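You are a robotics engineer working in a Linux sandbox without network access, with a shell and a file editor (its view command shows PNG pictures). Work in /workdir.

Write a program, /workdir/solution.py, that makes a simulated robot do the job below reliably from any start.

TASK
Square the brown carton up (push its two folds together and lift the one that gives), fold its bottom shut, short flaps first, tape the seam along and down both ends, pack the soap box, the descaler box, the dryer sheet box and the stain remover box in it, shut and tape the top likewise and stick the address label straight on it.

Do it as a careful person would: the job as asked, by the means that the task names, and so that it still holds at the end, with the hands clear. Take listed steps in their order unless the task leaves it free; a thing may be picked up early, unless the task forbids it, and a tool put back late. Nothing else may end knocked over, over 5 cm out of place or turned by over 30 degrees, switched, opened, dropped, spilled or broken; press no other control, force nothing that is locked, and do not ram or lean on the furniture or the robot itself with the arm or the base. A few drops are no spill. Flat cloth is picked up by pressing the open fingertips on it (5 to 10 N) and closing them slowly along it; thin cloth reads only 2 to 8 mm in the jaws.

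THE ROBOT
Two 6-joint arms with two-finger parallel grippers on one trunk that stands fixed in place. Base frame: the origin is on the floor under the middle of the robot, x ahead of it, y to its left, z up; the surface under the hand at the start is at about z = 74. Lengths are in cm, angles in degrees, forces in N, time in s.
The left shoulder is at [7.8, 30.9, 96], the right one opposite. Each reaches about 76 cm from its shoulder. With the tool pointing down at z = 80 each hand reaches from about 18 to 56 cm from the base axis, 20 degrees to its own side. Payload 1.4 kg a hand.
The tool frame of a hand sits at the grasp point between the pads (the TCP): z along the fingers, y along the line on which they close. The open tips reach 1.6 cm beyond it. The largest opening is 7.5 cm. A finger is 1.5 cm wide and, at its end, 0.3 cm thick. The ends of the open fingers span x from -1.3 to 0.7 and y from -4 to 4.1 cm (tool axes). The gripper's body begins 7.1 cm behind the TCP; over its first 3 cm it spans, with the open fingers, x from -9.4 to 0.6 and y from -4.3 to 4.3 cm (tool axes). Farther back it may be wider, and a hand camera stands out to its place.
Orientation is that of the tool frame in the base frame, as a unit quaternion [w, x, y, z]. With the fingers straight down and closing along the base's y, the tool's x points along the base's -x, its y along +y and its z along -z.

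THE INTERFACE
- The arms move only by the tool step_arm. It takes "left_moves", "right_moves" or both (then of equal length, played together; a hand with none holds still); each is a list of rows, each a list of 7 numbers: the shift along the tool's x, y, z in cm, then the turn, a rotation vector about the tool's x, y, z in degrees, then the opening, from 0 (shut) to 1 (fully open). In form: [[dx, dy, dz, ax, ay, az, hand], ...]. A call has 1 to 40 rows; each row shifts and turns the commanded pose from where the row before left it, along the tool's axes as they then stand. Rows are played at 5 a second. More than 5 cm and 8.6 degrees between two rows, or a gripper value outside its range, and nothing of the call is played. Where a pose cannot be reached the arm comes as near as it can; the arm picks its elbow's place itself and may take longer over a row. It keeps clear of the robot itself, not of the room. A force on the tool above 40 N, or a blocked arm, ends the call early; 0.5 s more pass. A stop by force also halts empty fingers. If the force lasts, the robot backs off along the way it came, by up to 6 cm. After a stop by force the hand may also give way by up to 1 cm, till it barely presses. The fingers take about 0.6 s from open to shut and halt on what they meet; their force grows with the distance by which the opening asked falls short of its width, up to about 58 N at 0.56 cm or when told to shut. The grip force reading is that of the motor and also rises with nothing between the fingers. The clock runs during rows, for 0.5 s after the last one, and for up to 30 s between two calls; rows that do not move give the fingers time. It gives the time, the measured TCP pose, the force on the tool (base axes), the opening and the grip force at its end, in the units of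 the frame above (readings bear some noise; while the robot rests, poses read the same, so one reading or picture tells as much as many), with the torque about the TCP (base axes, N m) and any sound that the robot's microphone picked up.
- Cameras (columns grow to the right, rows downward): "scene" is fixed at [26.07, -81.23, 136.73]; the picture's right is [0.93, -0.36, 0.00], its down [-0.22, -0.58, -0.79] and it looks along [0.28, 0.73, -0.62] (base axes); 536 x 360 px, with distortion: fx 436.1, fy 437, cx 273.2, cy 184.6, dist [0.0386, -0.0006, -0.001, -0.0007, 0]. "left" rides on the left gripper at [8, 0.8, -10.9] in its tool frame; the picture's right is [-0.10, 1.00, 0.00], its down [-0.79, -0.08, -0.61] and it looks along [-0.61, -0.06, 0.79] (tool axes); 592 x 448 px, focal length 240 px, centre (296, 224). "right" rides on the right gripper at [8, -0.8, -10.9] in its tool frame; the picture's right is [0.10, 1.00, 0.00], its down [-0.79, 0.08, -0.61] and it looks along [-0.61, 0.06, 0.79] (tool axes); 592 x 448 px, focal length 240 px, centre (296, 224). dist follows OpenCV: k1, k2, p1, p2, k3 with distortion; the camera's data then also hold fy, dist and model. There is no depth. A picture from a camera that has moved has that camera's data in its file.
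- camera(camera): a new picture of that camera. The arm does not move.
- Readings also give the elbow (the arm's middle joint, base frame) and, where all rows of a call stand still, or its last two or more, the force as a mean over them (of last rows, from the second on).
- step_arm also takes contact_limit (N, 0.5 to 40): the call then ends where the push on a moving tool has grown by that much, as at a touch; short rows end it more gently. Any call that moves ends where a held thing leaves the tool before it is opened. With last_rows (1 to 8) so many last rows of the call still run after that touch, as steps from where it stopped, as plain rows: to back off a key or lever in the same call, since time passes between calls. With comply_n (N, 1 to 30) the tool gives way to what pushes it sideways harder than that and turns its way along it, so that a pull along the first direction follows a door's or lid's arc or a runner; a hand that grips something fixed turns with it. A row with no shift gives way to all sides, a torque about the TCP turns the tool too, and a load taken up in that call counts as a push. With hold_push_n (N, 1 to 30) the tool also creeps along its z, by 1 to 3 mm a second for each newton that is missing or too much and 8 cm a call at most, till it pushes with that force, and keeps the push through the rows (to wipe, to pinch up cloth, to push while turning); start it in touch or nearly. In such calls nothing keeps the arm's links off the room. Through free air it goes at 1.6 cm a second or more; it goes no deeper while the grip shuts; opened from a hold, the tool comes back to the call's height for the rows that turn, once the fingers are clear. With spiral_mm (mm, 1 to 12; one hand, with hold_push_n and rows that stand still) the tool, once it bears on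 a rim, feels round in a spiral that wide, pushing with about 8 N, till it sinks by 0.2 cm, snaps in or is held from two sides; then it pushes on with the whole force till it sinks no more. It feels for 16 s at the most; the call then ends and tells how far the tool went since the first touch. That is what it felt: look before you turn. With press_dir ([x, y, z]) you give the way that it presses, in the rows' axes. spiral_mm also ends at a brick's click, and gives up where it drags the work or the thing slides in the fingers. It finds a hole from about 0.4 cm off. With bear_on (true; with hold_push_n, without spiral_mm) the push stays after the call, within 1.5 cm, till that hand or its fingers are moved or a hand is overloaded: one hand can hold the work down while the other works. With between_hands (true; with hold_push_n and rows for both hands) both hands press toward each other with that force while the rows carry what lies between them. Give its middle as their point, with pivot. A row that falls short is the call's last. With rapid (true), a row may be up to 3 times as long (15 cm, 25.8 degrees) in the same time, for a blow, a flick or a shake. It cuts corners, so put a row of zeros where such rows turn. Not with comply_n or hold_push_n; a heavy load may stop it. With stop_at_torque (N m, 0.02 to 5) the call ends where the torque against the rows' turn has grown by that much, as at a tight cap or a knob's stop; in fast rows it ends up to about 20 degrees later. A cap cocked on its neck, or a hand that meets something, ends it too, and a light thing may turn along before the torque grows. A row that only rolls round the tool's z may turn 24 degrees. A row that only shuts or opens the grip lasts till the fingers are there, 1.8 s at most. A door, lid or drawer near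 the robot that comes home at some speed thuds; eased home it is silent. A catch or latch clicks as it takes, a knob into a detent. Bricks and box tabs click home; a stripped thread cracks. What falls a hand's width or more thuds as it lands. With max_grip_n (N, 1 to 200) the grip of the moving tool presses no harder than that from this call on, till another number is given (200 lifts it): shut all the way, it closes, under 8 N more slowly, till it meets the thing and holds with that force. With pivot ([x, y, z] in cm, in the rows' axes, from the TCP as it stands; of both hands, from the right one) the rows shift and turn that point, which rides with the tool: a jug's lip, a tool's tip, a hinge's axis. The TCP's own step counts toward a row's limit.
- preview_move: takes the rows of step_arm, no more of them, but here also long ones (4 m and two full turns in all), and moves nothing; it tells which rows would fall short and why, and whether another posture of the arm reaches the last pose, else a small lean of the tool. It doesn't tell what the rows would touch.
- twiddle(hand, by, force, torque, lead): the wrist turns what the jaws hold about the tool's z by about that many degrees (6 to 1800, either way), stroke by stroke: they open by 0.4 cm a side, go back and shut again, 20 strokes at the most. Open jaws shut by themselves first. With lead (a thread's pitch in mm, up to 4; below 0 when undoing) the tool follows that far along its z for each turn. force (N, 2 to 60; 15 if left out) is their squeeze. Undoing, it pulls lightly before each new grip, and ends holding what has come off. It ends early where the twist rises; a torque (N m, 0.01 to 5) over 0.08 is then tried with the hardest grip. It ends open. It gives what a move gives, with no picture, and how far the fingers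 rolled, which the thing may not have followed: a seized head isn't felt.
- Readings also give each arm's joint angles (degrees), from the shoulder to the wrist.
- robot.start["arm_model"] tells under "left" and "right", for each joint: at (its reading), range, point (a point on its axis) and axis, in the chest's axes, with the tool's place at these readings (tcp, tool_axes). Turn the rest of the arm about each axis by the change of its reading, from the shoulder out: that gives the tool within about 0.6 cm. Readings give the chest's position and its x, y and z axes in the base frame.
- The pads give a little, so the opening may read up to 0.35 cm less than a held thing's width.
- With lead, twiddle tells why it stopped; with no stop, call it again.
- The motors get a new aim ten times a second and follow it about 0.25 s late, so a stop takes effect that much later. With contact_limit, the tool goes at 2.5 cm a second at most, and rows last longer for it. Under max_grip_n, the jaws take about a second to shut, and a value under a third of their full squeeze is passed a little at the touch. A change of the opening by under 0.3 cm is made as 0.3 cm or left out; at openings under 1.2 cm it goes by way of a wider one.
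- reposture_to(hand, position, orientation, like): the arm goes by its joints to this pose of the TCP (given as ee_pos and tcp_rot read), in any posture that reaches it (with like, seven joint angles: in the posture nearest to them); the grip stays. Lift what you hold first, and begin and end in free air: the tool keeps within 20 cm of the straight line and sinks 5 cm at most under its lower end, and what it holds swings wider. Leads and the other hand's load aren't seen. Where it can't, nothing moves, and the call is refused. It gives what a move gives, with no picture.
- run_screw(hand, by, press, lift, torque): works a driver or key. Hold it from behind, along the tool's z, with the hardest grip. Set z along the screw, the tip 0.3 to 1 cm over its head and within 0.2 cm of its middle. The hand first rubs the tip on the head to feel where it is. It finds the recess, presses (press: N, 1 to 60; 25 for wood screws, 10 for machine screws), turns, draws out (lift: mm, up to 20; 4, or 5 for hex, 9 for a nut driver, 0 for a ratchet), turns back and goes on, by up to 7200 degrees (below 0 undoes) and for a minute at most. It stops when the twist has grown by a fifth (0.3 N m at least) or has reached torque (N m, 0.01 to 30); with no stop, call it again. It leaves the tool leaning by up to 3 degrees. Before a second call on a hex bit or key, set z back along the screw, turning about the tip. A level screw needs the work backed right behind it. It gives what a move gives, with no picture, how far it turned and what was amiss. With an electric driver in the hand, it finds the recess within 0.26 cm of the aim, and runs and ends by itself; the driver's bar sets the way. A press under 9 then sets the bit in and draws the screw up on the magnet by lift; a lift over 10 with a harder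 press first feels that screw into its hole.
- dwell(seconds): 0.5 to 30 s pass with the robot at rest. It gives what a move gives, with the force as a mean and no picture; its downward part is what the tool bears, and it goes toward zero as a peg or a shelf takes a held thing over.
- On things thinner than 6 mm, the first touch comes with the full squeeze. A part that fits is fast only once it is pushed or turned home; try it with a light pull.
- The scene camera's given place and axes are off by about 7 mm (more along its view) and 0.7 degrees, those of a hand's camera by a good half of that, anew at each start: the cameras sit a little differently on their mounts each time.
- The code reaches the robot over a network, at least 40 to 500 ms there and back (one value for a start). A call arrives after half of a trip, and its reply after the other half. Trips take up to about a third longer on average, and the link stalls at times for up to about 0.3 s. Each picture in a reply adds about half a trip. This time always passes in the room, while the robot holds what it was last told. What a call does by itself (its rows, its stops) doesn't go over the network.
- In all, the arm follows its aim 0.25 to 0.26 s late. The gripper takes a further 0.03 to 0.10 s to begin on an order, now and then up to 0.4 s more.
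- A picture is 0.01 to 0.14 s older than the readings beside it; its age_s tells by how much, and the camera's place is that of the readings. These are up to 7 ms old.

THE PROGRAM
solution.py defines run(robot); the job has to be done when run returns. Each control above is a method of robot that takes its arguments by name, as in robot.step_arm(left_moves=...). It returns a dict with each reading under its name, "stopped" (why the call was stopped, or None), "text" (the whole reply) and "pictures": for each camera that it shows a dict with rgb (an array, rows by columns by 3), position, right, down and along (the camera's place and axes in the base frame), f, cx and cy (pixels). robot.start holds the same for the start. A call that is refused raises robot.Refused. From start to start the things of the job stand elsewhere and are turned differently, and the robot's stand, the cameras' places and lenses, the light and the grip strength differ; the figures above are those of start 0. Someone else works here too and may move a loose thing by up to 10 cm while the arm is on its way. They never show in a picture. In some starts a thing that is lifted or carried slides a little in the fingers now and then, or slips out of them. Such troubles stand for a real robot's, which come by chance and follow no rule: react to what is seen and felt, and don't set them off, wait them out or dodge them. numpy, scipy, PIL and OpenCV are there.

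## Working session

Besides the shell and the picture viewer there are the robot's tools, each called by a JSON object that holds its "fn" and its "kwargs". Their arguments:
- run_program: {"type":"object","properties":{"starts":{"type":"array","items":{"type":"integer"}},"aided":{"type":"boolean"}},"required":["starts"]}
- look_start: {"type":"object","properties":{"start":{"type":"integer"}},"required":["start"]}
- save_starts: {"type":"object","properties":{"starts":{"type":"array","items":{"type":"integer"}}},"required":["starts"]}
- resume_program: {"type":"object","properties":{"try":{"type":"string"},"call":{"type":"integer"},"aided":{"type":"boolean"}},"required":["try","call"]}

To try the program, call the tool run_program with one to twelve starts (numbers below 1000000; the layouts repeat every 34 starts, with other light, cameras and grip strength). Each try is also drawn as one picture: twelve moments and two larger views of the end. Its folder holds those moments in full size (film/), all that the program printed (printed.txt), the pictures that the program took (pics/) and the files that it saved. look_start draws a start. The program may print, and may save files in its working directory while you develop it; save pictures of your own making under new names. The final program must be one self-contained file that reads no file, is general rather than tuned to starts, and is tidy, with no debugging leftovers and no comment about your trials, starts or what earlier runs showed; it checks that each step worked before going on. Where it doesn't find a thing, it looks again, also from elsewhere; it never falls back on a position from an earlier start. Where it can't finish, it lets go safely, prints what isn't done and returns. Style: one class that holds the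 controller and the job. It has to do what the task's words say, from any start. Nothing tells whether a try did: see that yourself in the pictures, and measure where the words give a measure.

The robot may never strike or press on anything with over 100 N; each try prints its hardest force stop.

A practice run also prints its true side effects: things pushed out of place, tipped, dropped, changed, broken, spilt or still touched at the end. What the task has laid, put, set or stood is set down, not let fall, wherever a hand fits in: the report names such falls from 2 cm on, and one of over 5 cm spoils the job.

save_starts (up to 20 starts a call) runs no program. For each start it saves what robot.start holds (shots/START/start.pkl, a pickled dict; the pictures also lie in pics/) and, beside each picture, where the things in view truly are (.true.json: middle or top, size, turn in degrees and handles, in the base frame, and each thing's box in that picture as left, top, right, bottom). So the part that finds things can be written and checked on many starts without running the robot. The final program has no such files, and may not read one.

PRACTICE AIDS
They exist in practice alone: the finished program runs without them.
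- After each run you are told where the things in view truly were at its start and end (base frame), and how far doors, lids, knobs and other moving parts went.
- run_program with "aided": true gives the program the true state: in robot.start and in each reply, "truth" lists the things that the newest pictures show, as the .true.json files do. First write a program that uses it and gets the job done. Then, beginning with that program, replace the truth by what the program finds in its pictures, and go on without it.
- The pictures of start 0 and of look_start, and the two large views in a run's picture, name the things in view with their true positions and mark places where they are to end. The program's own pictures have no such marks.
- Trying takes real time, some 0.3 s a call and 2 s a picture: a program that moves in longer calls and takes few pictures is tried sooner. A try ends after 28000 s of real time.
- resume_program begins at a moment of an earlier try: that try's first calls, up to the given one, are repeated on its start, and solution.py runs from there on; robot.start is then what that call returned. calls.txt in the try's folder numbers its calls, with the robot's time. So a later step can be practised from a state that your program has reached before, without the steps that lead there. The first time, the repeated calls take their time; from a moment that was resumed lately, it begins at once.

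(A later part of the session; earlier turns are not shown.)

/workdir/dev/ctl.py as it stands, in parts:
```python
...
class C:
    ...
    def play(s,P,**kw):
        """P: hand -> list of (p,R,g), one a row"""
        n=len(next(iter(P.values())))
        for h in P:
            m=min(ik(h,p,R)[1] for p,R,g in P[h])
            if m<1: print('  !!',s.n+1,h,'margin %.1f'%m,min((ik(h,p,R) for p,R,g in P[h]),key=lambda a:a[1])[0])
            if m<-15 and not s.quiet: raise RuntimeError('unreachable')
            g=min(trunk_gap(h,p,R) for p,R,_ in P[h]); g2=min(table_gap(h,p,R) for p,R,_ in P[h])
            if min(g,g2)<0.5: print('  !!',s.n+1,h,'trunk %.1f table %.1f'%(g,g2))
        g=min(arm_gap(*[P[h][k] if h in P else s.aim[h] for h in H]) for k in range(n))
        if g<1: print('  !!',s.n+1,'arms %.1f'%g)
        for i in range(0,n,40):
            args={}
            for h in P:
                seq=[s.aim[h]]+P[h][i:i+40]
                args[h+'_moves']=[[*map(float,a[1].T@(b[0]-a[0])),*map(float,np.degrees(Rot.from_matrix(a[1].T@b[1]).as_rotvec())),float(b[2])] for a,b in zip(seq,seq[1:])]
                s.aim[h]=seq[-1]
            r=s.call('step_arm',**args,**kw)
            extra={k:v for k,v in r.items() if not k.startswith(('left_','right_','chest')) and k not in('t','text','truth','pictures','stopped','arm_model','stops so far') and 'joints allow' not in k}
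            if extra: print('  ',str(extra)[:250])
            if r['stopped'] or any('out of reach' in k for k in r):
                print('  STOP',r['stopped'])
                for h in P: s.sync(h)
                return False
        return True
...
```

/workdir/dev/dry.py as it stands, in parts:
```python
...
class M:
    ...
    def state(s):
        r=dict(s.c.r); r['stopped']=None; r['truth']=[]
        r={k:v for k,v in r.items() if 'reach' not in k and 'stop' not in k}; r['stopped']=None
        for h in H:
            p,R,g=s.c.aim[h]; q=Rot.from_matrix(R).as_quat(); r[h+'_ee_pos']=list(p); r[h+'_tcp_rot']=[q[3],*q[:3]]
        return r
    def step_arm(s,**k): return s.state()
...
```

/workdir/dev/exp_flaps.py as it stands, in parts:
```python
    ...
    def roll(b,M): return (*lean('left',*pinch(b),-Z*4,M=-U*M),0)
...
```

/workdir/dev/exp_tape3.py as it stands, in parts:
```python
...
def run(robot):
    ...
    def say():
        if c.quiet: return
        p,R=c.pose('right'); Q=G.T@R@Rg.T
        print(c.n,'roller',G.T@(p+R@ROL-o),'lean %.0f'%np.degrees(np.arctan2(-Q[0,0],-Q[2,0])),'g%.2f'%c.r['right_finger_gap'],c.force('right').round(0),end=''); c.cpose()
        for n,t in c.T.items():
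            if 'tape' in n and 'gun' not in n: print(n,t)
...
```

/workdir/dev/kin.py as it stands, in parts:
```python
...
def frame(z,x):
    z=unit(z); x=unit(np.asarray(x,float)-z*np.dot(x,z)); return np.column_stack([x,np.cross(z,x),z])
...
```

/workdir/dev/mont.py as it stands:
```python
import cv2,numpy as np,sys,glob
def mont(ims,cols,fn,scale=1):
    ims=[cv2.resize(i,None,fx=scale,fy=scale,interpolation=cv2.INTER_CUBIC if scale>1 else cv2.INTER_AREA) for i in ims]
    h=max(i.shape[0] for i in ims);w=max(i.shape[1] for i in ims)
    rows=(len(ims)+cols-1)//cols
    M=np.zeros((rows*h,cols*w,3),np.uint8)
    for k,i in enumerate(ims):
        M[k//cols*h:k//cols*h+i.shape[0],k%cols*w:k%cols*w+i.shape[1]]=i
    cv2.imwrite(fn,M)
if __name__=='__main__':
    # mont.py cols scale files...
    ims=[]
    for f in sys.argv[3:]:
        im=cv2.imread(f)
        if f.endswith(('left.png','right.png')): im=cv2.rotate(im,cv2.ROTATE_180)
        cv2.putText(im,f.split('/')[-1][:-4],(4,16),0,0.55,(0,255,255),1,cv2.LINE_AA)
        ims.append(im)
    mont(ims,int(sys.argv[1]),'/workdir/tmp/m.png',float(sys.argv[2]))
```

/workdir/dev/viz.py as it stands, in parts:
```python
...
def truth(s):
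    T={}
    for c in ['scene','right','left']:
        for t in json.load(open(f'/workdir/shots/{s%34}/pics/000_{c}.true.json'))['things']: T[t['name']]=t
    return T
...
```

```bash
cd /workdir; for r in 009 010 011; do echo == $r; cat runs/${r}_start3/solution.py | tail -n +3; grep -v '^truly' runs/${r}_start3/printed.txt | cut -c1-200 | head -40; done; echo == 021; cat runs/021_start3/solution.py | tail -n +3;  grep -v '^truly' runs/021_start3/printed.txt | cut -c1-200 | head -30
```

```text
== 009
def run(robot):
    c=C(robot,'/workdir/runs/006_start3/a.pkl')
    t=c.T['brown carton']; F=rot(Z,t['yaw']+90); o=A(*t['centre'][:2],74)
    P=lambda x,y,z:o+F@A(x,y,z)
    def ang(): return c.T['brown carton left wall']['now']
    for tl,tr,zr in [(35,-8,0.3),(35,20,0.6),(35,20,0.85),(35,20,1.05),(35,0,0.3)]:
        t=c.T['brown carton']; o=A(*t['centre'][:2],74)
        RL=F@rot(X,-tl)@down(0,10); RR=F@rot(X,tr)@down()
        c.move(left=(P(0,11.8,0.6),RL),right=(P(0,-26.8,zr),RR),wait=2,log=False)
        f=16
        c.move(left=lean('left',P(0,11.2,0.5),RL,F@A(0,-f+3,-4)),right=lean('right',P(0,-26.1,zr),RR,F@A(0,f+3,0)),wait=2,step=1.5)
        a=[ang()]
        for dz in (1,2.5):
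            c.move(right=lean('right',P(0,-26.1,zr+dz),RR,F@A(0,f+3,0)),wait=2,step=.5,log=False); a.append(ang())
        c.log('right'); c.carton(); print(tl,tr,zr,a)
        if ang()>6: c.save('b'); break
        c.move(right=lean('right',P(0,-26.1,zr),RR,F@A(0,f+3,0)),step=.7,log=False)
        c.move(left=(P(0,11.8,0.6),RL),right=(P(0,-26.8,zr),RR),log=False)
    else:
        c.move(left=(P(0,11.8,15),RL),right=(P(0,-26.8,10),RR))
        c.move(right=(P(-7,-24,3),F@down(0,40),1)); c.pic('right')
        c.move(right=(P(-7,-18,3),F@down(0,40),1)); c.pic('right')
#5 L tip[42.   9.3 75.1] e[ 0.8  3.6 -0.8] 8d F[-2. 14.  6.] g0.00 R tip[ 42.5 -26.   74.4] e[-0.3 -7.9 -0.5] 16d F[  0. -15.   1.] g0.00
#7 R tip[ 42.5 -25.8  76.5] e[-0.3 -7.7 -0.9] 16d F[ -0. -15.   1.] g0.00
   carton  c[42.3, -0.8, 74.8] y-90 t3 bBf:0 btf:0 bw:178 in[37.9, -0.4, 82.4] y-90 lBf:0 ltf:0 lw:2 rBf:-0 rtf:-0 rw:2
35 -8 0.3 [2.0, 2.0, 2.0]
#11 L tip[41.1  6.4 76.1] e[0.1 0.2 0.1] 0d F[-0.  0.  1.] g0.00 R tip[ 40.7 -18.5  77.4] e[-0.2 -0.1 -0.1] 0d F[ 0.  1. -0.] g0.00
#13 R tip[ 40.8 -18.4  79.5] e[-0.1 -0.  -0.5] 1d F[ 1.  0. -1.] g0.00
   carton  c[42.2, -2.2, 74.2] y-89 t0 bBf:0 btf:0 bw:178 in[37.7, -2.2, 81.8] y-89 lBf:0 ltf:0 lw:2 rBf:-0 rtf:-0 rw:2
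35 20 0.6 [2.0, 2.0, 2.0]
#17 L tip[41.3  5.3 76.2] e[ 0.2 -0.   0.1] 0d F[ 1. -0.  1.] g0.00 R tip[ 41.  -19.3  77.8] e[ 0.2 -0.1  0.1] 1d F[ 0. -1. -0.] g0.00
#19 R tip[ 40.7 -19.3  79.9] e[-0.1 -0.1 -0.4] 1d F[ 0. -0. -0.] g0.00
   carton  c[42.2, -3.6, 74.2] y-89 t0 bBf:0 btf:0 bw:178 in[37.7, -3.7, 81.8] y-89 lBf:0 ltf:0 lw:2 rBf:0 rtf:0 rw:2
35 20 0.85 [2.0, 2.0, 2.0]
#23 L tip[41.5  5.3 76.2] e[0.2 0.3 0.1] 1d F[-0.  0. -0.] g0.00 R tip[ 41.  -19.4  77.9] e[-0.  -0.1 -0. ] 0d F[ 1. -0.  1.] g0.00
#25 R tip[ 40.9 -19.4  80.1] e[-0.1 -0.1 -0.4] 1d F[-0.  1. -0.] g0.00
   carton  c[42.4, -3.3, 74.2] y-89 t0 bBf:0 btf:0 bw:178 in[37.9, -3.4, 81.8] y-89 lBf:0 ltf:0 lw:2 rBf:0 rtf:0 rw:2
35 20 1.05 [2.0, 2.0, 2.0]
#29 L tip[41.8  5.7 76.3] e[0.3 0.1 0.3] 1d F[-0. -0. -0.] g0.00 R tip[ 42.6 -17.8  75.6] e[-0.  -0.2 -0. ] 0d F[ 2.  0. -2.] g0.00
#31 R tip[ 42.4 -17.8  77.7] e[-0.2 -0.1 -0.4] 1d F[ 0. -0. -0.] g0.00
   carton  c[42.4, 5.7, 74.2] y-92 t0 bw:178 fBf:0 ftf:-0 in[37.9, 5.9, 81.8] y-92 lBf:0 ltf:0 lw:2 rBf:0 rtf:-0 rw:2
35 0 0.3 [2.0, 2.0, 2.0]
#34 L tip[42.8 10.6 88.8] e[-0.1  0.1 -0.2] 1d F[ 0.  0. -2.] g0.00 R tip[ 42.6 -28.1  83.6] e[-0.2  0.  -0.4] 1d F[-2.  0. -0.] g0.00
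#35 R tip[ 36.1 -25.4  77.2] e[ 0.2 -0.1  0.2] 0d F[ 1. -1.  1.] g7.50
#37 R tip[ 35.8 -19.3  76.9] e[-0.2  0.  -0.1] 0d F[-1. -1. -0.] g7.50
== 010
def run(robot):
    c=C(robot,'/workdir/runs/006_start3/a.pkl')
    t=c.T['brown carton']; F=rot(Z,t['yaw']+90); o=A(*t['centre'][:2],74)
    P=lambda x,y,z:o+F@A(x,y,z)
    def ang(): return c.T['brown carton left wall']['now']
    for tl,tr,zr in [(35,25,0.45),(35,25,0.6),(35,25,0.75),(35,25,0.9),(20,25,0.65),(45,25,0.65)]:
        t=c.T['brown carton']; o=A(*t['centre'][:2],74)
        RL=F@rot(X,-tl)@down(0,10); RR=F@rot(X,tr)@down()
        c.move(left=[(P(0,12.8,3),RL),(P(0,12.8,0.4),RL)],right=[(P(0,-27.8,3),RR),(P(0,-27.8,zr),RR)],wait=2,log=False,step=1.5)
        c.move(left=(P(0,10.2,0.4),RL),right=(P(0,-25.1,zr),RR),wait=2,step=.5)
        pl,pr=c.tip('left'),c.tip('right'); a=[]
        for f,dz in ((8,0),(16,0),(24,0),(24,1),(24,2.5)):
            c.move(left=lean('left',pl,RL,F@A(0,-f+3,-2)),right=lean('right',pr+Z*dz,RR,F@A(0,f,0)),wait=2,step=1 if dz else 1.5,log=False); a.append(ang())
            if abs(c.force('right')[1])<f/3: break
        c.log(); c.carton(); print(tl,tr,zr,a)
        if ang()>6: c.save('b'); break
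        c.move(right=lean('right',pr,RR,F@A(0,f,0)),step=.7,log=False)
        c.move(left=(pl+Y,RL),right=(pr-Y,RR),log=False)
#5 L tip[42.5  9.1 74.9] e[0.1 0.4 0.5] 0d F[-2.  1.  1.] g0.00 R tip[ 42.1 -26.9  74.2] e[-0.3 -0.3 -0.3] 1d F[ 0.  0. -0.] g0.00
#10 L tip[42.2  8.8 75.1] e[ 1.3  6.9 -4. ] 17d F[-2. 20.  2.] g0.00 R tip[ 41.5 -25.8  76.7] e[ 1.4 -8.5 -3.9] 21d F[ -0. -21.   1.] g0.00
   carton  c[42.3, -1.1, 74.9] y-91 t4 bBf:0 bw:178 fBf:0 in[37.9, -0.5, 82.5] y-91 lBf:0 ltf:0 lw:2 rBf:-0 rtf:-0 rw:2
35 25 0.45 [2.0, 2.0, 2.0, 2.0, 2.0]
#14 L tip[42.5  9.5 74.9] e[0.1 0.4 0.5] 0d F[-0.  2.  2.] g0.00 R tip[ 42.4 -26.5  74.3] e[ 0.  -0.3 -0.3] 0d F[ 1. -1. -1.] g0.00
#19 L tip[42.3  9.  75.1] e[ 1.4  6.7 -3.9] 17d F[-0. 19.  3.] g0.00 R tip[ 42.  -25.6  76.8] e[ 1.6 -8.7 -4. ] 22d F[ -0. -22.   1.] g0.00
   carton  c[42.3, -0.8, 74.9] y-91 t4 btf:0 bw:178 fBf:0 in[37.9, -0.3, 82.5] y-91 lBf:0 ltf:0 lw:2 rBf:-0 rtf:-0 rw:2
35 25 0.6 [2.0, 2.0, 2.0, 2.0, 2.0]
#23 L tip[42.5  9.4 74.8] e[0.1 0.5 0.4] 0d F[-1.  2.  3.] g0.00 R tip[ 42.2 -26.7  74.5] e[-0.1 -0.3 -0.2] 0d F[ 1. -1. -0.] g0.00
#28 L tip[42.2  8.9 75.1] e[ 1.3  6.7 -3.9] 17d F[-0. 19.  1.] g0.00 R tip[ 41.8 -25.5  77.3] e[ 1.5 -8.5 -3.7] 21d F[ -0. -21.   2.] g0.00
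   carton  c[42.3, -1.0, 74.2] y-91 t0 bBf:0 bw:168 fBf:0 in[37.9, -0.9, 81.9] y-91 lBf:0 ltf:0 lw:12 rBf:-0 rtf:-0 rw:12
35 25 0.75 [2.0, 2.0, 2.1, 4.9, 12.2]
CKPT b call 28
== 011
def run(robot):
    c=C(robot,'/workdir/runs/010_start3/b.pkl')
    t=c.T['brown carton']; F=rot(Z,t['yaw']+90); o=A(*t['centre'][:2],74)
    P=lambda x,y,z:o+F@A(x,y,z)
    RL=F@rot(X,-35)@down(0,10); RR=F@rot(X,25)@down()
    pl=P(0,10.9,0.7)
    arc=lambda a,r=15.1:P(0,-10.5-r*np.cos(np.radians(a)),0.1+r*np.sin(np.radians(a)))
    c.move(left=lean('left',pl,RL,F@A(0,-6,-2)),right=lean('right',arc(18),RR,F@A(0,8,0)),wait=2); c.carton()
    c.move(left=lean('left',pl,RL,F@A(0,-2,-2)),right=lean('right',arc(30),RR,F@A(0,3,0)),wait=2,step=1); c.carton()
    for a in (45,60,75,90):
        c.move(left=(pl,RL),right=(arc(a,14.7),RR),step=1,wait=2); c.carton()
    c.pic('scene');c.pic('left');c.pic('right')
    c.move(right=(arc(90,14.7)+F@A(0,-7,0),RR),step=1,wait=2); c.carton()
    c.call('dwell',seconds=10); c.carton()
    for b in (100,110):
        c.move(right=[(arc(a,13.5),RR) for a in range(70,b+1,10)],step=1,wait=2); c.carton()
        c.move(right=[(arc(a,13.5),RR) for a in range(b,60,-10)],step=1,wait=2); c.carton()
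    c.move(left=(P(0,15,20),RL),right=(P(0,-22,20),RR)); c.pic('scene'); c.carton()
    c.save('c')
#29 L tip[42.5  9.8 74.9] e[ 0.6  1.8 -0.4] 4d F[1. 4. 3.] g0.00 R tip[ 41.9 -25.4  78.7] e[ 0.4 -2.9 -1.2] 7d F[ 4. -8.  0.] g0.00
   carton  c[42.4, -0.5, 74.8] y-91 t3 bBf:0 bw:170 fBf:0 in[38.0, 0.0, 82.4] y-91 lBf:0 ltf:0 lw:10 rBf:-0 rtf:-0 rw:10
#30 L tip[42.5 10.  74.8] e[0.5 0.4 0.4] 1d F[-1.  2.  3.] g0.00 R tip[ 41.8 -25.1  81.2] e[ 0.1 -1.8 -0.8] 4d F[-0. -3.  0.] g0.00
   carton  c[42.4, -0.4, 75.7] y-91 t8 bBf:0 bw:174 fBf:0 in[37.9, 0.8, 83.3] y-91 lBf:0 ltf:0 lw:6 rBf:-0 rtf:-0 rw:6
#31 L tip[42.6 10.2 74.8] e[0.1 0.3 0.1] 0d F[0. 1. 2.] g0.00 R tip[ 42.  -24.3  83.7] e[ 0.1 -2.3 -0.7] 4d F[ 0. -5.  1.] g0.00
   carton  c[42.5, 0.0, 76.4] y-91 t13 bBf:0 bw:174 fBf:0 in[38.0, 1.7, 83.9] y-91 lBf:0 ltf:0 lw:6 rBf:-0 rtf:-0 rw:6
#32 L tip[42.6 10.2 74.8] e[0.1 0.3 0.1] 0d F[-0.  2.  2.] g0.00 R tip[ 42.2 -23.1  86.2] e[ 0.2 -4.  -0.5] 8d F[ -1. -11.   2.] g0.00
   carton  c[42.5, 0.1, 76.7] y-91 t14 bBf:0 bw:167 fBf:0 in[38.1, 2.0, 84.1] y-91 lBf:0 ltf:0 lw:13 rBf:-0 rtf:-0 rw:13
#33 L tip[42.6 10.3 74.8] e[0.1 0.4 0.1] 0d F[-2.  2.  4.] g0.00 R tip[ 42.1 -17.1  87.8] e[ 0.1 -1.7 -0.4] 4d F[-3. -2.  2.] g0.00
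   carton  c[42.5, -0.3, 74.2] y-91 t0 bBf:0 bw:115 fBf:0 in[38.0, -0.3, 81.9] y-91 lBf:0 ltf:0 lw:65 rBf:-0 rtf:-0 rw:65
#34 L tip[42.6 10.3 74.8] e[0.1 0.4 0.1] 0d F[0. 1. 2.] g0.00 R tip[ 42.2 -12.8  89.2] e[ 0.  -1.2  0.5] 2d F[-2. -2.  3.] g0.00
   carton  c[42.5, -0.4, 74.3] y-91 t1 bBf:0 bw:97 fBf:0 in[38.0, -0.4, 81.9] y-91 lBf:0 ltf:0 lw:83 rBf:-0 rtf:-0 rw:83
#38 R tip[ 42.3 -18.7  88.6] e[ 0.3 -0.2 -0.2] 1d F[ 1. -0.  0.] g0.00
   carton  c[42.4, -0.4, 74.2] y-91 t0 bBf:0 btf:0 bw:151 fBf:0 lBf:0 ltf:0 lw:29 rBf:-0 rtf:-0 rw:29
   carton  c[42.4, -0.4, 74.2] y-91 t0 bBf:0 btf:0 bw:151 fBf:0 lBf:0 ltf:0 lw:29 rBf:-0 rtf:-0 rw:29
#40 R tip[42.  -9.3 87.6] e[-0.1 -0.2  0.2] 0d F[-1. -1. -1.] g0.00
   carton  c[42.4, -0.4, 74.2] y-91 t0 bBf:0 btf:0 bw:151 fBf:0 lBf:0 ltf:0 lw:29 rBf:-0 rtf:-0 rw:29
#41 R tip[ 42.1 -16.   86.5] e[ 0.1  0.1 -0.2] 0d F[ 0. -0. -0.] g0.00
   carton  c[42.4, -0.4, 74.2] y-91 t0 bBf:0 btf:0 bw:151 fBf:0 lBf:0 ltf:0 lw:29 rBf:-0 rtf:-0 rw:29
#42 R tip[42. -7. 87.] e[-0.2 -0.1  0.2] 0d F[ 0. -1.  0.] g0.00
   carton  c[42.4, -0.4, 74.2] y-91 t0 bBf:0 btf:0 bw:151 fBf:0 lBf:0 ltf:0 lw:29 rBf:-0 rtf:-0 rw:29
#43 R tip[ 42.  -16.1  86.4] e[ 0.  -0.  -0.3] 0d F[ 1.  0. -0.] g0.00
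   carton  c[42.4, -0.4, 74.2] y-91 t0 bBf:0 btf:0 bw:151 fBf:0 lBf:0 ltf:0 lw:29 rBf:-0 rtf:-0 rw:29
#44 L tip[42.6 14.2 93.4] e[ 0.   0.2 -0.6] 1d F[-1.  1. -1.] g0.00 R tip[ 41.9 -23.1  93.5] e[-0.  -0.1 -0.5] 1d F[-1.  1. -1.] g0.00
   carton  c[42.4, -0.4, 74.2] y-91 t0 bBf:0 btf:0 bw:151 in[37.9, -0.3, 81.8] y-91 lBf:0 ltf:0 lw:29 rBf:-0 rtf:-0 rw:29
CKPT c call 45
== 021
def run(robot):
    c=C(robot,'/workdir/runs/012_start3/e135.pkl')
    o,Rc,sh=c.cpose()
    F=rot(Z,np.degrees(np.arctan2(-Rc[0,0],Rc[1,0])))
    beta,psi,sgn=45,20,-1
    R0=F@rot(Y,beta)@rot(Z,psi)@frame(X,sgn*Y); d=F@rot(Y,beta)@X; n=F@rot(Y,beta)@Z
    piv=A(12.4,0,-7.6); E=lambda th:o+F@(piv+rot(Y,th)@(A(-12.45,-1,7.4)-piv))
    p0=E(0)+3.7*d+3.75*n-1.2*Z
    c.move(left=(A(36,28,96),down(0,10),1),right=(c.tip('right')+A(0,-2,8),None,1))
    c.joint(right=(p0-8*R0@Z+A(0,0,2),R0,1))
    c.move(right=[(p0-6*R0@Z,R0),(p0,R0)],step=1.5,wait=1); c.cpose()
    for ths in ((5,10,15,20),(25,30,35,40,45)):
        c.move(right=[(E(th)+3.7*d+3.75*(1-th/50)*n,R0,1-th/50) for th in ths],step=2,wait=1); c.cpose()
    c.move(right=(None,None,0),wait=3,max_grip_n=30); c.cpose()
    c.save('a')
    c.move(right=[(E(th)+F@A(-(th-45)*0.6,0,0)+3.7*F@rot(Y,th)@X,F@rot(Y,(th-45)*0.8)@F.T@R0) for th in (55,65,75,85,90)],step=2,wait=1); c.cpose()
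    c.pic('scene')
    G=rot(Z,-70); R1=G@rot(Y,40)@F.T@R0; p1=A(44,-6,74+24.8-3.7)+G@A(7.5,0,0)
    c.move(right=[(c.tip('right')+A(0,0,2.5),None),(p1+A(0,0,2.5),R1)],step=2,turn=5,wait=1); c.cpose()
    c.move(right=(p1,R1),step=1,wait=1); c.cpose()
    c.move(right=(p1,R1,0.5),wait=3,max_grip_n=200); c.cpose()
    c.move(right=(p1+A(0,0,5.5),R1),wait=1); c.cpose()
    c.pic('scene'); c.save('b')
   carton c[41.4  0.2 81.8] yaw -2 u_z 0 w_el -0 shear -8 n10 bB:0 bt:0 lB:1 lt:1 rB:-0 rt:-0
#55 L tip[36.3 28.2 95.9] e[ 0.3  0.2 -0.1] 0d F[0. 0. 0.] g7.50 R tip[ 42.  -18.9  95.2] e[-0.2 -0.  -0.2] 1d F[ 1.  0. -0.] g7.50
#56 R tip[28.8 -3.2 95.3] e[-0.  -0.  -0.1] 1d F[2. 2. 2.] g7.50
#57 R tip[34.3 -0.6 88. ] e[ 0.1  0.  -0. ] 0d F[-0.  1.  1.] g7.50
   carton c[41.4  0.2 81.8] yaw -2 u_z -0 w_el 0 shear -8 n11 bB:0 bt:0 fB:0 lB:1 lt:1 rB:-0 rt:-0
#58 R tip[39.6 -0.8 95.6] e[-0.2 -0.1 -0.2] 0d F[-1. -0. -0.] g4.49
   carton c[44.6  0.2 85.3] yaw -2 u_z 0 w_el -19 shear -8 n11 bB:-0 bt:0 fB:0 lB:1 lt:1 rB:-0 rt:-0
#59 R tip[ 49.5  -0.9 100.2] e[-0.2  0.1  0.1] 0d F[-1. -1. -1.] g0.85
   carton c[50.  -0.  88.3] yaw -3 u_z 0 w_el -44 shear -8 n11 bB:-1 bt:0 fB:0 lB:1 lt:1 rB:-0 rt:-0
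#60 R tip[ 49.5  -0.9 100.1] e[-0.2  0.1  0.1] 0d F[-0. -0.  0.] g0.29
   carton c[50.1 -0.  88.3] yaw -3 u_z 0 w_el -45 shear -8 n11 bB:-1 bt:0 fB:0 lB:1 lt:1 rB:-0 rt:-0
CKPT a call 60
#61 R tip[45.4 -0.8 99.3] e[ 3.4 -0.1  3.9] 12d F[ 1. -1.  7.] g0.29
   carton c[42.7  0.7 88.1] yaw -3 u_z 0 w_el -63 shear -14 n11 bB:-5 bt:0 fB:0 lB:1 lt:0 rB:-0 rt:0
  !! 63 right margin -0.2 [ 36.4  47.   25.5  88.2 -10.3 -51.9]
#63 R tip[ 46.4 -12.8  97.1] e[-0.1  0.2 -0.5] 1d F[ 0.  0. -2.] g0.29
   carton c[45.9 -6.1 87.6] yaw -71 u_z -1 w_el -84 shear -15 n10 bB:-1 bt:0 fB:0 lB:1 rB:-0 rt:0
#64 R tip[ 46.7 -12.8  95.3] e[0.1 0.2 0.2] 0d F[ 1. -1.  1.] g0.29
   carton c[46.1 -5.5 86.6] yaw -71 u_z -0 w_el -90 shear -14 n10 bB:5 bt:0 fB:0 lB:1 rB:-0 rt:0
#65 R tip[ 46.7 -12.8  95.3] e[0.1 0.2 0.2] 0d F[1. 0. 1.] g3.79
   carton c[46.1 -5.5 86.6] yaw -71 u_z -0 w_el -90 shear -14 n10 bB:1 bt:0 fB:0 lB:1 rB:-0 rt:0
#66 R tip[ 46.4 -12.9 100.7] e[-0.2  0.1  0.1] 0d F[-4. -2. -3.] g3.79
   carton c[46.1 -5.5 86.6] yaw -71 u_z -0 w_el -90 shear -14 n10 bB:1 bt:0 fB:0 lB:1 rB:-0 rt:0
CKPT b call 67
```

```bash
mkdir -p /workdir/src; cd /workdir
cat > src/a_base.py <<'E'
"""Set up a flat carton, tape its bottom, pack four boxes, tape its top and label it.

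Lengths are in cm, angles in degrees and forces in N, all in the base frame.
"""
import cv2
import numpy as np
from scipy.optimize import least_squares
from scipy.spatial.transform import Rotation

X, Y, Z = np.eye(3)
ZERO = np.zeros(3)
LEFT, RIGHT = 'left', 'right'
OTHER = {LEFT: RIGHT, RIGHT: LEFT}
TABLE = 74.0


def vec(*values):
    return np.array(values, float)


def norm(v):
    return np.linalg.norm(v, axis=-1)


def sin(deg):
    return np.sin(np.radians(deg))


def cos(deg):
    return np.cos(np.radians(deg))


def heading(v):
    return np.degrees(np.arctan2(v[1], v[0]))


def wrap(deg, period=360):
    return (deg + period / 2) % period - period / 2


def spin(rotvec):
    return cv2.Rodrigues(np.radians(np.asarray(rotvec, float)))[0]


def rot(axis, deg):
    return spin(axis * deg)


def turn_between(a, b):
    """Rotation vector from a to b, in the axes of a."""
    return np.degrees(Rotation.from_matrix(a.T @ b).as_rotvec())


def down(yaw=0, tilt=0, roll=0):
    """Tool pointing down, tilted towards the heading yaw; without roll the camera is behind."""
    return rot(Z, yaw) @ rot(Y, 180 - tilt) @ rot(Z, roll)


# The arms. Joints: yaw, shoulder, elbow, wrist pitch, wrist swing, roll.
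MOUNT = {LEFT: vec(6, 30, 96), RIGHT: vec(6, -30, 96)}
UPPER_ARM, FOREARM, ELBOW_OFFSET, WRIST = 26.4, 24.5, 6.0, 7.4
FLANGE = vec(4.4, 0, 16.62)
LOWEST, HIGHEST = vec(-148, -88, 25, -88, -88, -118), vec(148, 118, 175, 88, 88, 118)
STIFFNESS = vec(80, 80, 80, 10, 10, 10) * 100  # N cm per radian
TIP = vec(-0.3, 0, 1.6)
FINGER_BALLS = vec((-0.3, 0.2, 0.7, 1), (-0.9, 0.5, -1.5, 1.5), (-1.8, 0.9, -4, 2.3))
HAND_BALLS = vec((-2, 2.2, -8.3, 2.7), (-2, -2.2, -8.3, 2.7), (-7, 2.2, -8.3, 2.7), (-7, -2.2, -8.3, 2.7),
                 (-4.4, 0, -12.5, 3.5), (-4.4, 0, -16.6, 4), (1, 0, -11.6, 1.6), (4.5, 0, -11.6, 1.6),
                 (8.6, 0, -11.7, 2.4))
LINK_RADII = vec(4, 4, 3.3, 3.3, 3.5, 4.5, 4, 4)
TRUNK = [(vec(0, 0, 88.3), np.eye(3), vec(15.3, 40, 1.2)), (vec(0, 0, 100), np.eye(3), vec(9, 14, 60))]


def forward(hand, joints):
    """TCP position, tool axes and points along the links, for one posture or many."""
    q = np.moveaxis(np.asarray(joints, float), -1, 0)

    def ray(a):
        return np.stack([sin(a) * cos(q[0]), sin(a) * sin(q[0]), cos(a) + 0 * q[0]], -1)

    fore, pitch = q[1] + q[2], q[1] + q[2] + q[3]
    shoulder = MOUNT[hand] + 2 * ray(90)
    elbow = shoulder + UPPER_ARM * ray(q[1])
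    wrist = elbow + FOREARM * ray(fore) + ELBOW_OFFSET * ray(fore - 90)
    axes = (Rotation.from_euler('ZYX', np.stack([q[0], pitch, q[4]], -1), degrees=True)
            * Rotation.from_rotvec(q[5][..., None] * Z, degrees=True)).as_matrix()
    links = ([wrist + 3.7 * ray(pitch)] + [wrist - d * ray(fore) for d in (0, 7, 14, 21)]
             + [shoulder + t * (elbow - shoulder) for t in (1, 0.7, 0.4)])
    return wrist + WRIST * ray(pitch) + axes @ FLANGE, axes, np.stack(links, -2)


def inverse(hand, tcp, axes):
    """Joint angles for a TCP pose, and how far they stay inside their limits."""
    w = tcp - axes @ FLANGE - MOUNT[hand]
    yaw = heading(w)
    m = rot(Z, -yaw) @ axes
    pitch = (heading((m[2, 2], m[0, 2])) + 90) % 360 - 90
    out, up = np.hypot(w[0], w[1]) - 2 - WRIST * sin(pitch), w[2] - WRIST * cos(pitch)
    span, lower = np.hypot(out, up), np.hypot(FOREARM, ELBOW_OFFSET)
    bend = np.degrees(np.arccos(np.clip((span**2 - UPPER_ARM**2 - lower**2) / (2 * UPPER_ARM * lower), -1, 1)))
    shoulder = heading((up, out)) - heading((UPPER_ARM + lower * cos(bend), lower * sin(bend)))
    elbow = bend + heading((FOREARM, ELBOW_OFFSET))
    q = vec(yaw, shoulder, elbow, pitch - shoulder - elbow,
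            -np.degrees(np.arcsin(np.clip(m[1, 2], -1, 1))), heading((m[1, 1], m[1, 0])))
    return q, min((q - LOWEST).min(), (HIGHEST - q).min()) - 5 * max(0, span - UPPER_ARM - lower)


def pushing(hand, p, axes, force, moment=ZERO, point=TIP, max_lag=30):
    """Aim at which the soft arm, with its point held at p, exerts this force and moment (N cm)."""
    q = inverse(hand, p - axes @ point, axes)[0]
    tcp, r, _ = forward(hand, np.vstack([q, q + np.degrees(1e-4) * np.eye(6)]))
    at = tcp + r @ point
    torque = ((at[1:] - at[0]) @ force + Rotation.from_matrix(r[1:] @ r[0].T).as_rotvec() @ moment) / 1e-4
    lag = np.degrees(torque / STIFFNESS)
    tcp, r, _ = forward(hand, q + lag * min(1, max_lag / max(np.abs(lag).max(), 1e-6)))
    return tcp + r @ point, r


def box_distance(points, box):
    centre, axes, half = box
    d = np.abs((points - centre) @ axes) - half
    return norm(np.maximum(d, 0)) + np.minimum(d.max(-1), 0)

E
cat > src/c_control.py <<'E'

class Packer:
    def __init__(self, robot):
        self.robot = robot
        self.reading = robot.start
        self.aim = {hand: (*self.pose(hand), 1.0) for hand in OTHER}
        self.load = {hand: np.zeros((0, 4)) for hand in OTHER}  # balls round what a hand holds
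        self.obstacles = {}
        self.sounds = ''
        self.random = np.random.default_rng(0)

    # ------------------------------------------------------------------ moving

    def pose(self, hand):
        w, x, y, z = self.reading[hand + '_tcp_rot']
        return vec(*self.reading[hand + '_ee_pos']), Rotation.from_quat([x, y, z, w]).as_matrix()

    def tip(self, hand, point=TIP):
        tcp, axes = self.pose(hand)
        return tcp + axes @ point

    def gap(self, hand):
        return self.reading[hand + '_finger_gap']

    def force(self, hand):
        return vec(*self.reading[hand + '_force'])

    def play(self, paths, **options):
        """Play lists of (tcp, axes, opening), one entry a row. False if the robot ended early."""
        for first in range(0, len(next(iter(paths.values()))), 40):
            rows = {}
            for hand, path in paths.items():
                poses = [self.aim[hand]] + path[first:first + 40]
                rows[hand + '_moves'] = [np.r_[a[1].T @ (b[0] - a[0]), turn_between(a[1], b[1]),
                                               np.clip(b[2], 0, 1)].tolist() for a, b in zip(poses, poses[1:])]
                self.aim[hand] = poses[-1]
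            self.reading = self.robot.step_arm(**rows, **options)
            self.sounds += ' ' + str(self.reading.get('heard', ''))
            if self.reading['stopped'] or any('out of reach' in key for key in self.reading):
                for hand in paths:
                    self.aim[hand] = (*self.pose(hand), self.aim[hand][2])
                return False
        return True

    def move(self, left=None, right=None, step=3, turn=7, wait=0, point=TIP, **options):
        """Straight moves through waypoints (place of the point, axes, opening); None keeps a part."""
        ways = {hand: way if isinstance(way, list) else [way]
                for hand, way in ((LEFT, left), (RIGHT, right)) if way is not None}
        paths = {hand: [] for hand in ways}
        last = {hand: (self.aim[hand][0] + self.aim[hand][1] @ point, *self.aim[hand][1:]) for hand in ways}
        for index in range(max(map(len, ways.values()))):
            goal = {hand: [old if new is None else new
                           for new, old in zip((*way[min(index, len(way) - 1)], None, None), last[hand])]
                    for hand, way in ways.items()}
            turns = {hand: turn_between(last[hand][1], goal[hand][1]) for hand in ways}
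            count = max(max(norm(goal[hand][0] - last[hand][0]) / step, norm(turns[hand]) / turn, 1) for hand in ways)
            for hand in ways:
                (p0, r0, g0), (p1, _, g1) = last[hand], goal[hand]
                for t in np.linspace(0, 1, int(np.ceil(count - 1e-6)) + 1)[1:]:
                    axes = r0 @ spin(turns[hand] * t)
                    paths[hand].append((p0 + (p1 - p0) * t - axes @ point, axes, g0 + (g1 - g0) * t))
            last = goal
        return self.play({hand: path + path[-1:] * wait for hand, path in paths.items()}, **options)

    def grip(self, hand, opening, **options):
        return self.move(**{hand: (None, None, opening)}, wait=2, **options)

    def balls(self, hand, joints, opening):
        """Centres and radii of balls that cover the arm, the hand and its load."""
        fingers = FINGER_BALLS + vec(0, 3.75 * opening, 0, 0)
        tool = np.vstack([fingers, fingers * vec(1, -1, 1, 1), HAND_BALLS, self.load[hand]])
        tcp, axes, links = forward(hand, joints)
        centres = tcp[..., None, :] + tool[:, :3] @ np.swapaxes(axes, -1, -2)
        return np.concatenate([centres, links], -2), np.r_[tool[:, 3], LINK_RADII]

    def joints(self, hand):
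        return inverse(hand, *self.aim[hand][:2])[0]

    def clearance(self, hand, joints, opening, ignore=()):
        """Distance of the arm in these postures from everything known."""
        centres, radii = self.balls(hand, joints, opening)
        other, other_radii = self.balls(OTHER[hand], self.joints(OTHER[hand]), self.aim[OTHER[hand]][2])
        flat = centres.reshape(-1, 3)
        squares = (flat**2).sum(1)[:, None] + (other**2).sum(1) - 2 * flat @ other.T
        room = (np.sqrt(np.maximum(squares, 0)) - other_radii).min(1).reshape(centres.shape[:-1]) - 1.5
        room = np.minimum(room, centres[..., 2] - TABLE)
        for box in TRUNK + [box for name, box in self.obstacles.items() if name not in ignore]:
            room = np.minimum(room, box_distance(centres, box))
        return (room - radii).min(-1)

    def route(self, hand, goal, opening):
        """Joint corners of a short way to the goal posture that keeps clear of things, or None."""
        start = self.joints(hand)
        weight = vec(1, 1, 1, 0.5, 0.4, 0.25)
        allowed = min(1.5, self.clearance(hand, np.array([start, goal]), opening).min() - 0.4)

        def rate(vias):
            ends = np.broadcast_to([start, goal], (len(vias), 2, 6))
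            corners = np.concatenate([ends[:, :1], vias, ends[:, 1:]], 1)
            legs = np.diff(corners, axis=1)
            lengths = norm(legs * weight)
            samples = corners[:, :-1, None] + legs[:, :, None] * np.linspace(0, 1, 13)[1:, None]
            room = self.clearance(hand, samples.reshape(-1, 6), opening).reshape(samples.shape[:3])
            nearness = (np.maximum(3.5 - room, 0).mean(2) * lengths).sum(1)
            worst = room.min((1, 2))
            return lengths.sum(1) + 3 * nearness + 150 * np.maximum(allowed - worst, 0), worst

        best = start + (goal - start) * vec(0.25, 0.5, 0.75)[:, None]
        (cost,), (worst,) = rate(best[None])
        for attempt in range(24):
            if worst > 3 or (attempt >= 8 and worst >= allowed):
                break
            spread = (20, 14, 10, 7, 5, 12, 4, 3)[attempt % 8] / weight
            noise = self.random.normal(size=(50, 3, 6)) * 0.5 + self.random.normal(size=(50, 1, 6)) * 0.7
            vias = np.clip(best + noise * spread * self.random.random((50, 3, 1)), LOWEST + 5, HIGHEST - 5)
            costs, worsts = rate(vias)
            i = costs.argmin()
            if costs[i] < cost:
                best, cost, worst = vias[i], costs[i], worsts[i]
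        return np.vstack([start, best, goal]) if worst >= allowed else None

    def travel(self, hand, p, axes, opening=None, point=TIP, speed=1.0):
        """Go through free air to a pose, round whatever is in the way."""
        opening = self.aim[hand][2] if opening is None else opening
        goal, margin = inverse(hand, p - axes @ point, axes)
        corners = self.route(hand, goal, max(opening, self.aim[hand][2])) if margin > 0 else None
        if corners is None:
            raise RuntimeError(f'the {hand} arm has no clear way to {np.round(p)}')
        fine = np.vstack([np.linspace(a, b, 60)[1:] for a, b in zip(corners, corners[1:])])
        tcp, r, _ = forward(hand, np.vstack([corners[0], fine]))
        turned = np.degrees(Rotation.from_matrix(np.swapaxes(r[:-1], 1, 2) @ r[1:]).magnitude())
        rows = np.cumsum(np.maximum(norm(np.diff(tcp, axis=0)) / 3.8, turned / 7) / speed + 1e-6)
        picks = np.searchsorted(rows, np.linspace(0, rows[-1], int(rows[-1]) + 2)[1:] - 1e-9) + 1
        if not self.play({hand: [(tcp[i], r[i], opening) for i in picks]}):
            raise RuntimeError(f'the {hand} arm was stopped on its way')
E
cat > dev/build.py <<'E'
import glob,sys
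src=''.join(open(f).read() for f in sorted(glob.glob('/workdir/src/*.py')))
open('/workdir/dev/job.py','w').write(src)
E
cat dev/dry.py; sed -n 1,60p dev/viz.py
```

```text
import sys,pickle,importlib.util; sys.path.insert(0,'/workdir/dev')
from ctl import *
from viz import truth
class M:
    mock=True
    class Refused(Exception): pass
    def __init__(s,n):
        s.start=pickle.load(open(f'/workdir/shots/{n%34}/start.pkl','rb')); s.start['truth']=list(truth(n).values())
    def state(s):
        r=dict(s.c.r); r['stopped']=None; r['truth']=[]
        r={k:v for k,v in r.items() if 'reach' not in k and 'stop' not in k}; r['stopped']=None
        for h in H:
            p,R,g=s.c.aim[h]; q=Rot.from_matrix(R).as_quat(); r[h+'_ee_pos']=list(p); r[h+'_tcp_rot']=[q[3],*q[:3]]
        return r
    def step_arm(s,**k): return s.state()
    def dwell(s,**k): return s.state()
    def camera(s,camera): return {'pictures':s.start['pictures']}
sp=importlib.util.spec_from_file_location('sol','/workdir/solution.py'); m=importlib.util.module_from_spec(sp); sp.loader.exec_module(m)
r=M(int(sys.argv[1])); m.run(r); print('dry calls',r.c.n)
import sys; sys.path.insert(0,'/workdir/dev')
from kin import *
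import cv2,json,pickle
from mont import mont
def loadpic(f):
    p=json.load(open(f[:-4]+'.json')); p={k:(np.array(v) if isinstance(v,list) else v) for k,v in p.items()}
    p['rgb']=cv2.imread(f)[:,:,::-1].copy(); return p
def proj(p,P):
    P=np.atleast_2d(P)-p['position']
    x,y,z=P@p['right'],P@p['down'],P@p['along']
    z=np.maximum(z,0.5)
    x=x/z;y=y/z
    if 'dist' in p:
        k1,k2,p1,p2,k3=p['dist']; r2=x*x+y*y; f=1+k1*r2+k2*r2*r2
        x,y=x*f+2*p1*x*y+p2*(r2+2*x*x),y*f+p1*(r2+2*y*y)+2*p2*x*y
    return np.stack([p['f']*x+p['cx'],p.get('fy',p['f'])*y+p['cy']],1)
def backz(p,uv,z):
    uv=np.atleast_2d(uv).astype(float)
    d=(uv[:,0:1]-p['cx'])/p['f']*p['right']+(uv[:,1:2]-p['cy'])/p.get('fy',p['f'])*p['down']+p['along']
    return p['position']+d*((z-p['position'][2])/d[:,2:3])
def truth(s):
    T={}
    for c in ['scene','right','left']:
        for t in json.load(open(f'/workdir/shots/{s%34}/pics/000_{c}.true.json'))['things']: T[t['name']]=t
    return T
def boxedges(c,size,R):
    S=[np.array(c)+R@(np.array(size)/2*A(i,j,k)) for i in(-1,1) for j in (-1,1) for k in (-1,1)]
    return [(S[a],S[b]) for a in range(8) for b in range(a) if bin(a^b).count('1')==1]
def draw(p,im,edges,col=(0,255,0),s=1):
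    for a,b in edges:
        P=np.linspace(a,b,8)
        if ((P-p['position'])@p['along']).min()<1: continue
        uv=(proj(p,P)+0.5)*s-0.5
        cv2.polylines(im,[(uv*16).astype(np.int32)],False,col,1,cv2.LINE_AA,4)
def truthedges(T):
    E=[]
    for n,t in T.items():
        if n.endswith(('box','label')): E+=boxedges(t['centre'],t['size'],rot(Z,t['yaw']))
    t=T['brown carton inside'];R=rot(Z,t['yaw']);c=A(*t['top'][:2],74.6)+R@A(7.5,4.45,0)
    E+=boxedges(c,(36,24.8,1.1),R)
    return E
if __name__=='__main__':
    ims=[]
    for s in [0,1,2,3,4,5,6,7,9]:
        p=loadpic(f'/workdir/shots/{s}/pics/000_right.png'); im=p['rgb'][:,:,::-1].copy()
        draw(p,im,truthedges(truth(s))); ims.append(im[60:330])
    mont(ims,3,'/workdir/tmp/m.png',0.9)
```

```bash
cd /workdir; grep -v '^truly' runs/012_start3/printed.txt | sed 's/bBf.*lw/lw/; s/btf.*lw/lw/; s/rBf.*//' | cut -c1-170 | head -40; grep -v '^truly' runs/038_start3/printed.txt | cut -c1-200 | head -6;  grep -v '^truly' runs/044_start3/printed.txt | cut -c1-200 | head -32; python - <<'E'
import sys; sys.path.insert(0,'/workdir/dev')
from viz import truth
for s in (2,6,9,21,26,31):
    print(s,[(n,t.get('centre',t.get('top')),t['yaw']) for n,t in truth(s).items() if 'carton' in n][:3])
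print(truth(3).keys())
E
```

```text
#46 L tip[42.9 10.6 75. ] e[0.3 0.4 0.4] 1d F[ 2.  0. -0.] g0.00 R tip[ 42.  -23.8  81.3] e[-0.  -0.2  0.2] 1d F[ 1. -1.  1.] g0.00
#47 R tip[42.3 -4.4 87. ] e[-0.1 -0.5  0.8] 0d F[-2. -2.  3.] g0.00
   carton  c[41.6, -2.8, 75.2] y-94 t6 lw:131 
CKPT d call 48
#49 R tip[ 41.9 -18.1  86.7] e[-0.2  0.   0.1] 0d F[0. 0. 1.] g0.00
   carton  c[41.7, -2.6, 74.2] y-94 t0 lw:73 
#50 R tip[42.1 -5.6 85.9] e[-0.2 -1.6 -0.2] 3d F[-2. -4.  2.] g0.00
   carton  c[41.5, -2.5, 74.9] y-94 t4 lw:127 
#51 L tip[42.9 25.7 93.4] e[ 0.1  0.1 -0.6] 1d F[-1. -0. -1.] g0.00
   carton  c[41.3, -0.4, 74.2] y-92 t0 lw:119 
#52 R tip[42.5 -1.4 84.5] e[ 0.1 -0.4  0.5] 1d F[-1. -1.  1.] g0.00
   carton  c[41.5, 0.3, 74.4] y-92 t1 lw:133 
#54 R tip[ 42.2 -16.8  87.4] e[0.1 0.2 0.1] 1d F[ 0.  0. -1.] g0.00
   carton  c[41.4, 1.3, 74.2] y-92 t0 lw:82 
CKPT e135 call 54
#55 R tip[42.2 -3.9 86.5] e[-0.1 -0.2  0.1] 1d F[-1. -1.  1.] g0.00
   carton  c[41.6, 3.5, 74.2] y-90 t0 lw:105 
#56 R tip[42.5  0.9 82.4] e[ 0.1 -0.3  1.3] 0d F[-1. -1.  4.] g0.00
   carton  c[42.3, 4.5, 74.4] y-86 t1 lw:133 
#58 R tip[ 42.  -15.6  87.4] e[-0.1  0.2 -0.3] 1d F[ 2.  1. -0.] g0.00
   carton  c[42.1, 5.5, 74.2] y-86 t0 lw:86 
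CKPT e150 call 58
#59 R tip[42.2 -4.  86.6] e[-0.1 -0.2  0.1] 0d F[-1. -0.  1.] g0.00
   carton  c[42.1, 6.3, 74.2] y-86 t0 lw:93 
#60 R tip[42.3  1.5 77.8] e[-0.1 -1.1  0.1] 2d F[-2. -3.  1.] g0.00
   carton  c[40.0, 12.3, 74.2] y-95 t0 lw:90 
#62 R tip[ 42.3 -17.   87.3] e[0.2 0.  0. ] 1d F[1. 1. 0.] g0.00
   carton  c[40.1, 12.4, 74.2] y-95 t0 lw:84 
CKPT e165 call 62
#63 R tip[42.2 -3.8 86.7] e[-0.1 -0.1  0.2] 0d F[-2.  0. -0.] g0.00
   carton  c[40.1, 12.4, 74.2] y-95 t0 lw:84 
   carton c[50.1 -0.  88.3] yaw -3 u_z 0 w_el -45 shear -8 n11 bB:-1 bt:0 fB:0 lB:1 lt:1 rB:-0 rt:-0
#61 R tip[ 47.6 -16.   96.6] e[ 0.1  0.  -0. ] 1d F[-2. -0. -1.] g0.29
#62 R tip[ 47.7 -15.8  95.3] e[0.1 0.2 0.2] 0d F[2. 1. 3.] g0.29
   carton c[ 40.6 -13.4  86.7] yaw -1 u_z 0 w_el -90 shear -20 n10 bB:2 bt:0 fB:0 lB:1 rB:-0 rt:-0
CKPT a call 62
R at [ 0.1 -7.4  3.8]
  C[ 40.6 -13.4  86.7] y89 uz0 w-90 sh-20 
#63 R tip[ 47.4 -15.9  95. ] e[-0.1  0.1 -0.1] 0d F[ 1. -0.  1.] g2.30
#64 R tip[ 47.6 -20.8  94.7] e[ 0.2  0.2 -0.4] 0d F[0. 1. 0.] g2.30
#65 R tip[ 47.4 -20.7  94.8] e[ 0.   0.3 -0.3] 0d F[-1.  0.  1.] g0.29
#66 L tip[44.4  2.5 98.5] e[0.1 0.5 0.2] 0d F[ 1.  0. -0.] g0.00
#67 L tip[45.6 -4.2 97.7] e[0.  0.5 0.2] 0d F[-2.  2. -2.] g0.00
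  C[ 40.3 -13.4  86.7] y88 uz-0 w-90 sh-19 
#68 t10 a12 r6.5 s5.9 eo0.5 f2.1  C[ 40.1 -13.7  86.6] y88 uz-0 w-90 sh-16 lB:8
#69 t22 a16 r5.8 s6.1 eo0.3 f3.4  C[ 39.7 -14.3  86.6] y88 uz-0 w-90 sh-14 lB:10
#70 t26 a18 r5.8 s6.0 eo0.3 f4.9  C[ 39.7 -14.5  86.6] y88 uz-0 w-90 sh-13 lB:12
#71 t28 a22 r5.8 s5.9 eo0.3 f6.2  C[ 39.6 -14.6  86.6] y88 uz-0 w-90 sh-13 lB:15
#72 t32 a27 r5.8 s5.7 eo0.3 f7.1  C[ 39.5 -15.   86.6] y89 uz0 w-90 sh-11 bB:-3 lB:20
#73 t37 a36 r5.8 s5.5 eo0.2 f7.4  C[ 39.5 -15.2  86.6] y89 uz0 w-90 sh-9 bB:-3 fB:-3 lB:29
#74 t54 a52 r5.9 s5.5 eo0.2 f7.9  C[ 39.4 -15.7  86.6] y89 uz0 w-90 sh-6 bB:-3 fB:-3 lB:46
#75 t70 a62 r5.9 s5.5 eo0.2 f9.4  C[ 39.3 -15.9  86.6] y90 uz0 w-90 sh-5 bB:-3 fB:-3 lB:57
#76 t80 a76 r5.8 s5.3 eo0.4 f10.4  C[ 39.1 -16.2  86.6] y89 uz0 w-90 sh-3 bB:-4 lB:77
  ease  C[ 39.1 -16.2  86.6] y89 uz0 w-90 sh-3 bB:-4 lB:68
#78 t94 a89 r5.9 s3.7 eo0.4 f9.4  C[ 39.  -16.2  86.6] y90 uz0 w-90 sh-2 bB:-4 lB:94
#79 t107 a126 r6.1 s-0.7 eo0.5 f5.5  C[ 40.  -15.8  86.6] y88 uz0 w-90 sh-3 bB:-3 lB:131
#80 L tip[40.7 -0.8 98.3] e[0.4 0.1 0. ] 0d F[ 2. -1.  0.] g0.00 R tip[ 47.5 -21.   94.9] e[ 0.1  0.  -0.2] 0d F[ 0. -1. -0.] g0.29
  C[ 40.  -15.9  86.7] y88 uz-0 w-90 sh-2 lB:69
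#81 L tip[47.8 -9.1 96. ] e[-0.   0.5  0.3] 0d F[-2.  1. -0.] g4.49
#82 L tip[47.9 -9.1 96. ] e[0.  0.5 0.4] 0d F[0. 1. 0.] g0.27 R tip[ 47.4 -21.   94.9] e[-0.   0.  -0.2] 0d F[ 1.  0. -1.] g3.79
  C[ 40.6 -16.1  86.7] y90 uz0 w-90 sh-3 lB:69
#83 R tip[ 43.  -27.8  97.2] e[ 0.1 -0.  -0. ] 0d F[ 2. -1.  1.] g0.00
  C[ 40.2 -16.2  86.7] y89 uz0 w-90 sh-3 lB:69
CKPT a call 83
#84 t10 a9 r6.0 s-3.3 eo0.3 f2.7  C[ 40.3 -16.3  86.6] y89 uz0 w-90 sh-3 lB:69 rB:12
#85 t19 a13 r5.9 s-3.3 eo0.2 f3.9  C[ 40.4 -16.3  86.7] y89 uz0 w-90 sh-3 lB:69 rB:16
#86 t23 a22 r5.9 s-3.1 eo0.1 f4.2  C[ 40.4 -16.3  86.7] y88 uz0 w-90 sh-3 lB:69 rB:23
#87 t32 a30 r5.8 s-3.1 eo0.1 f4.6  C[ 40.4 -16.3  86.6] y88 uz0 w-90 sh-3 lB:69 rB:31
#88 t40 a39 r5.7 s-3.1 eo0.1 f4.8  C[ 40.4 -16.3  86.6] y88 uz-0 w-90 sh-2 lB:69 rB:39Traceback (most recent call last):
  File "<stdin>", line 4, in <module>
KeyError: 'yaw'
```

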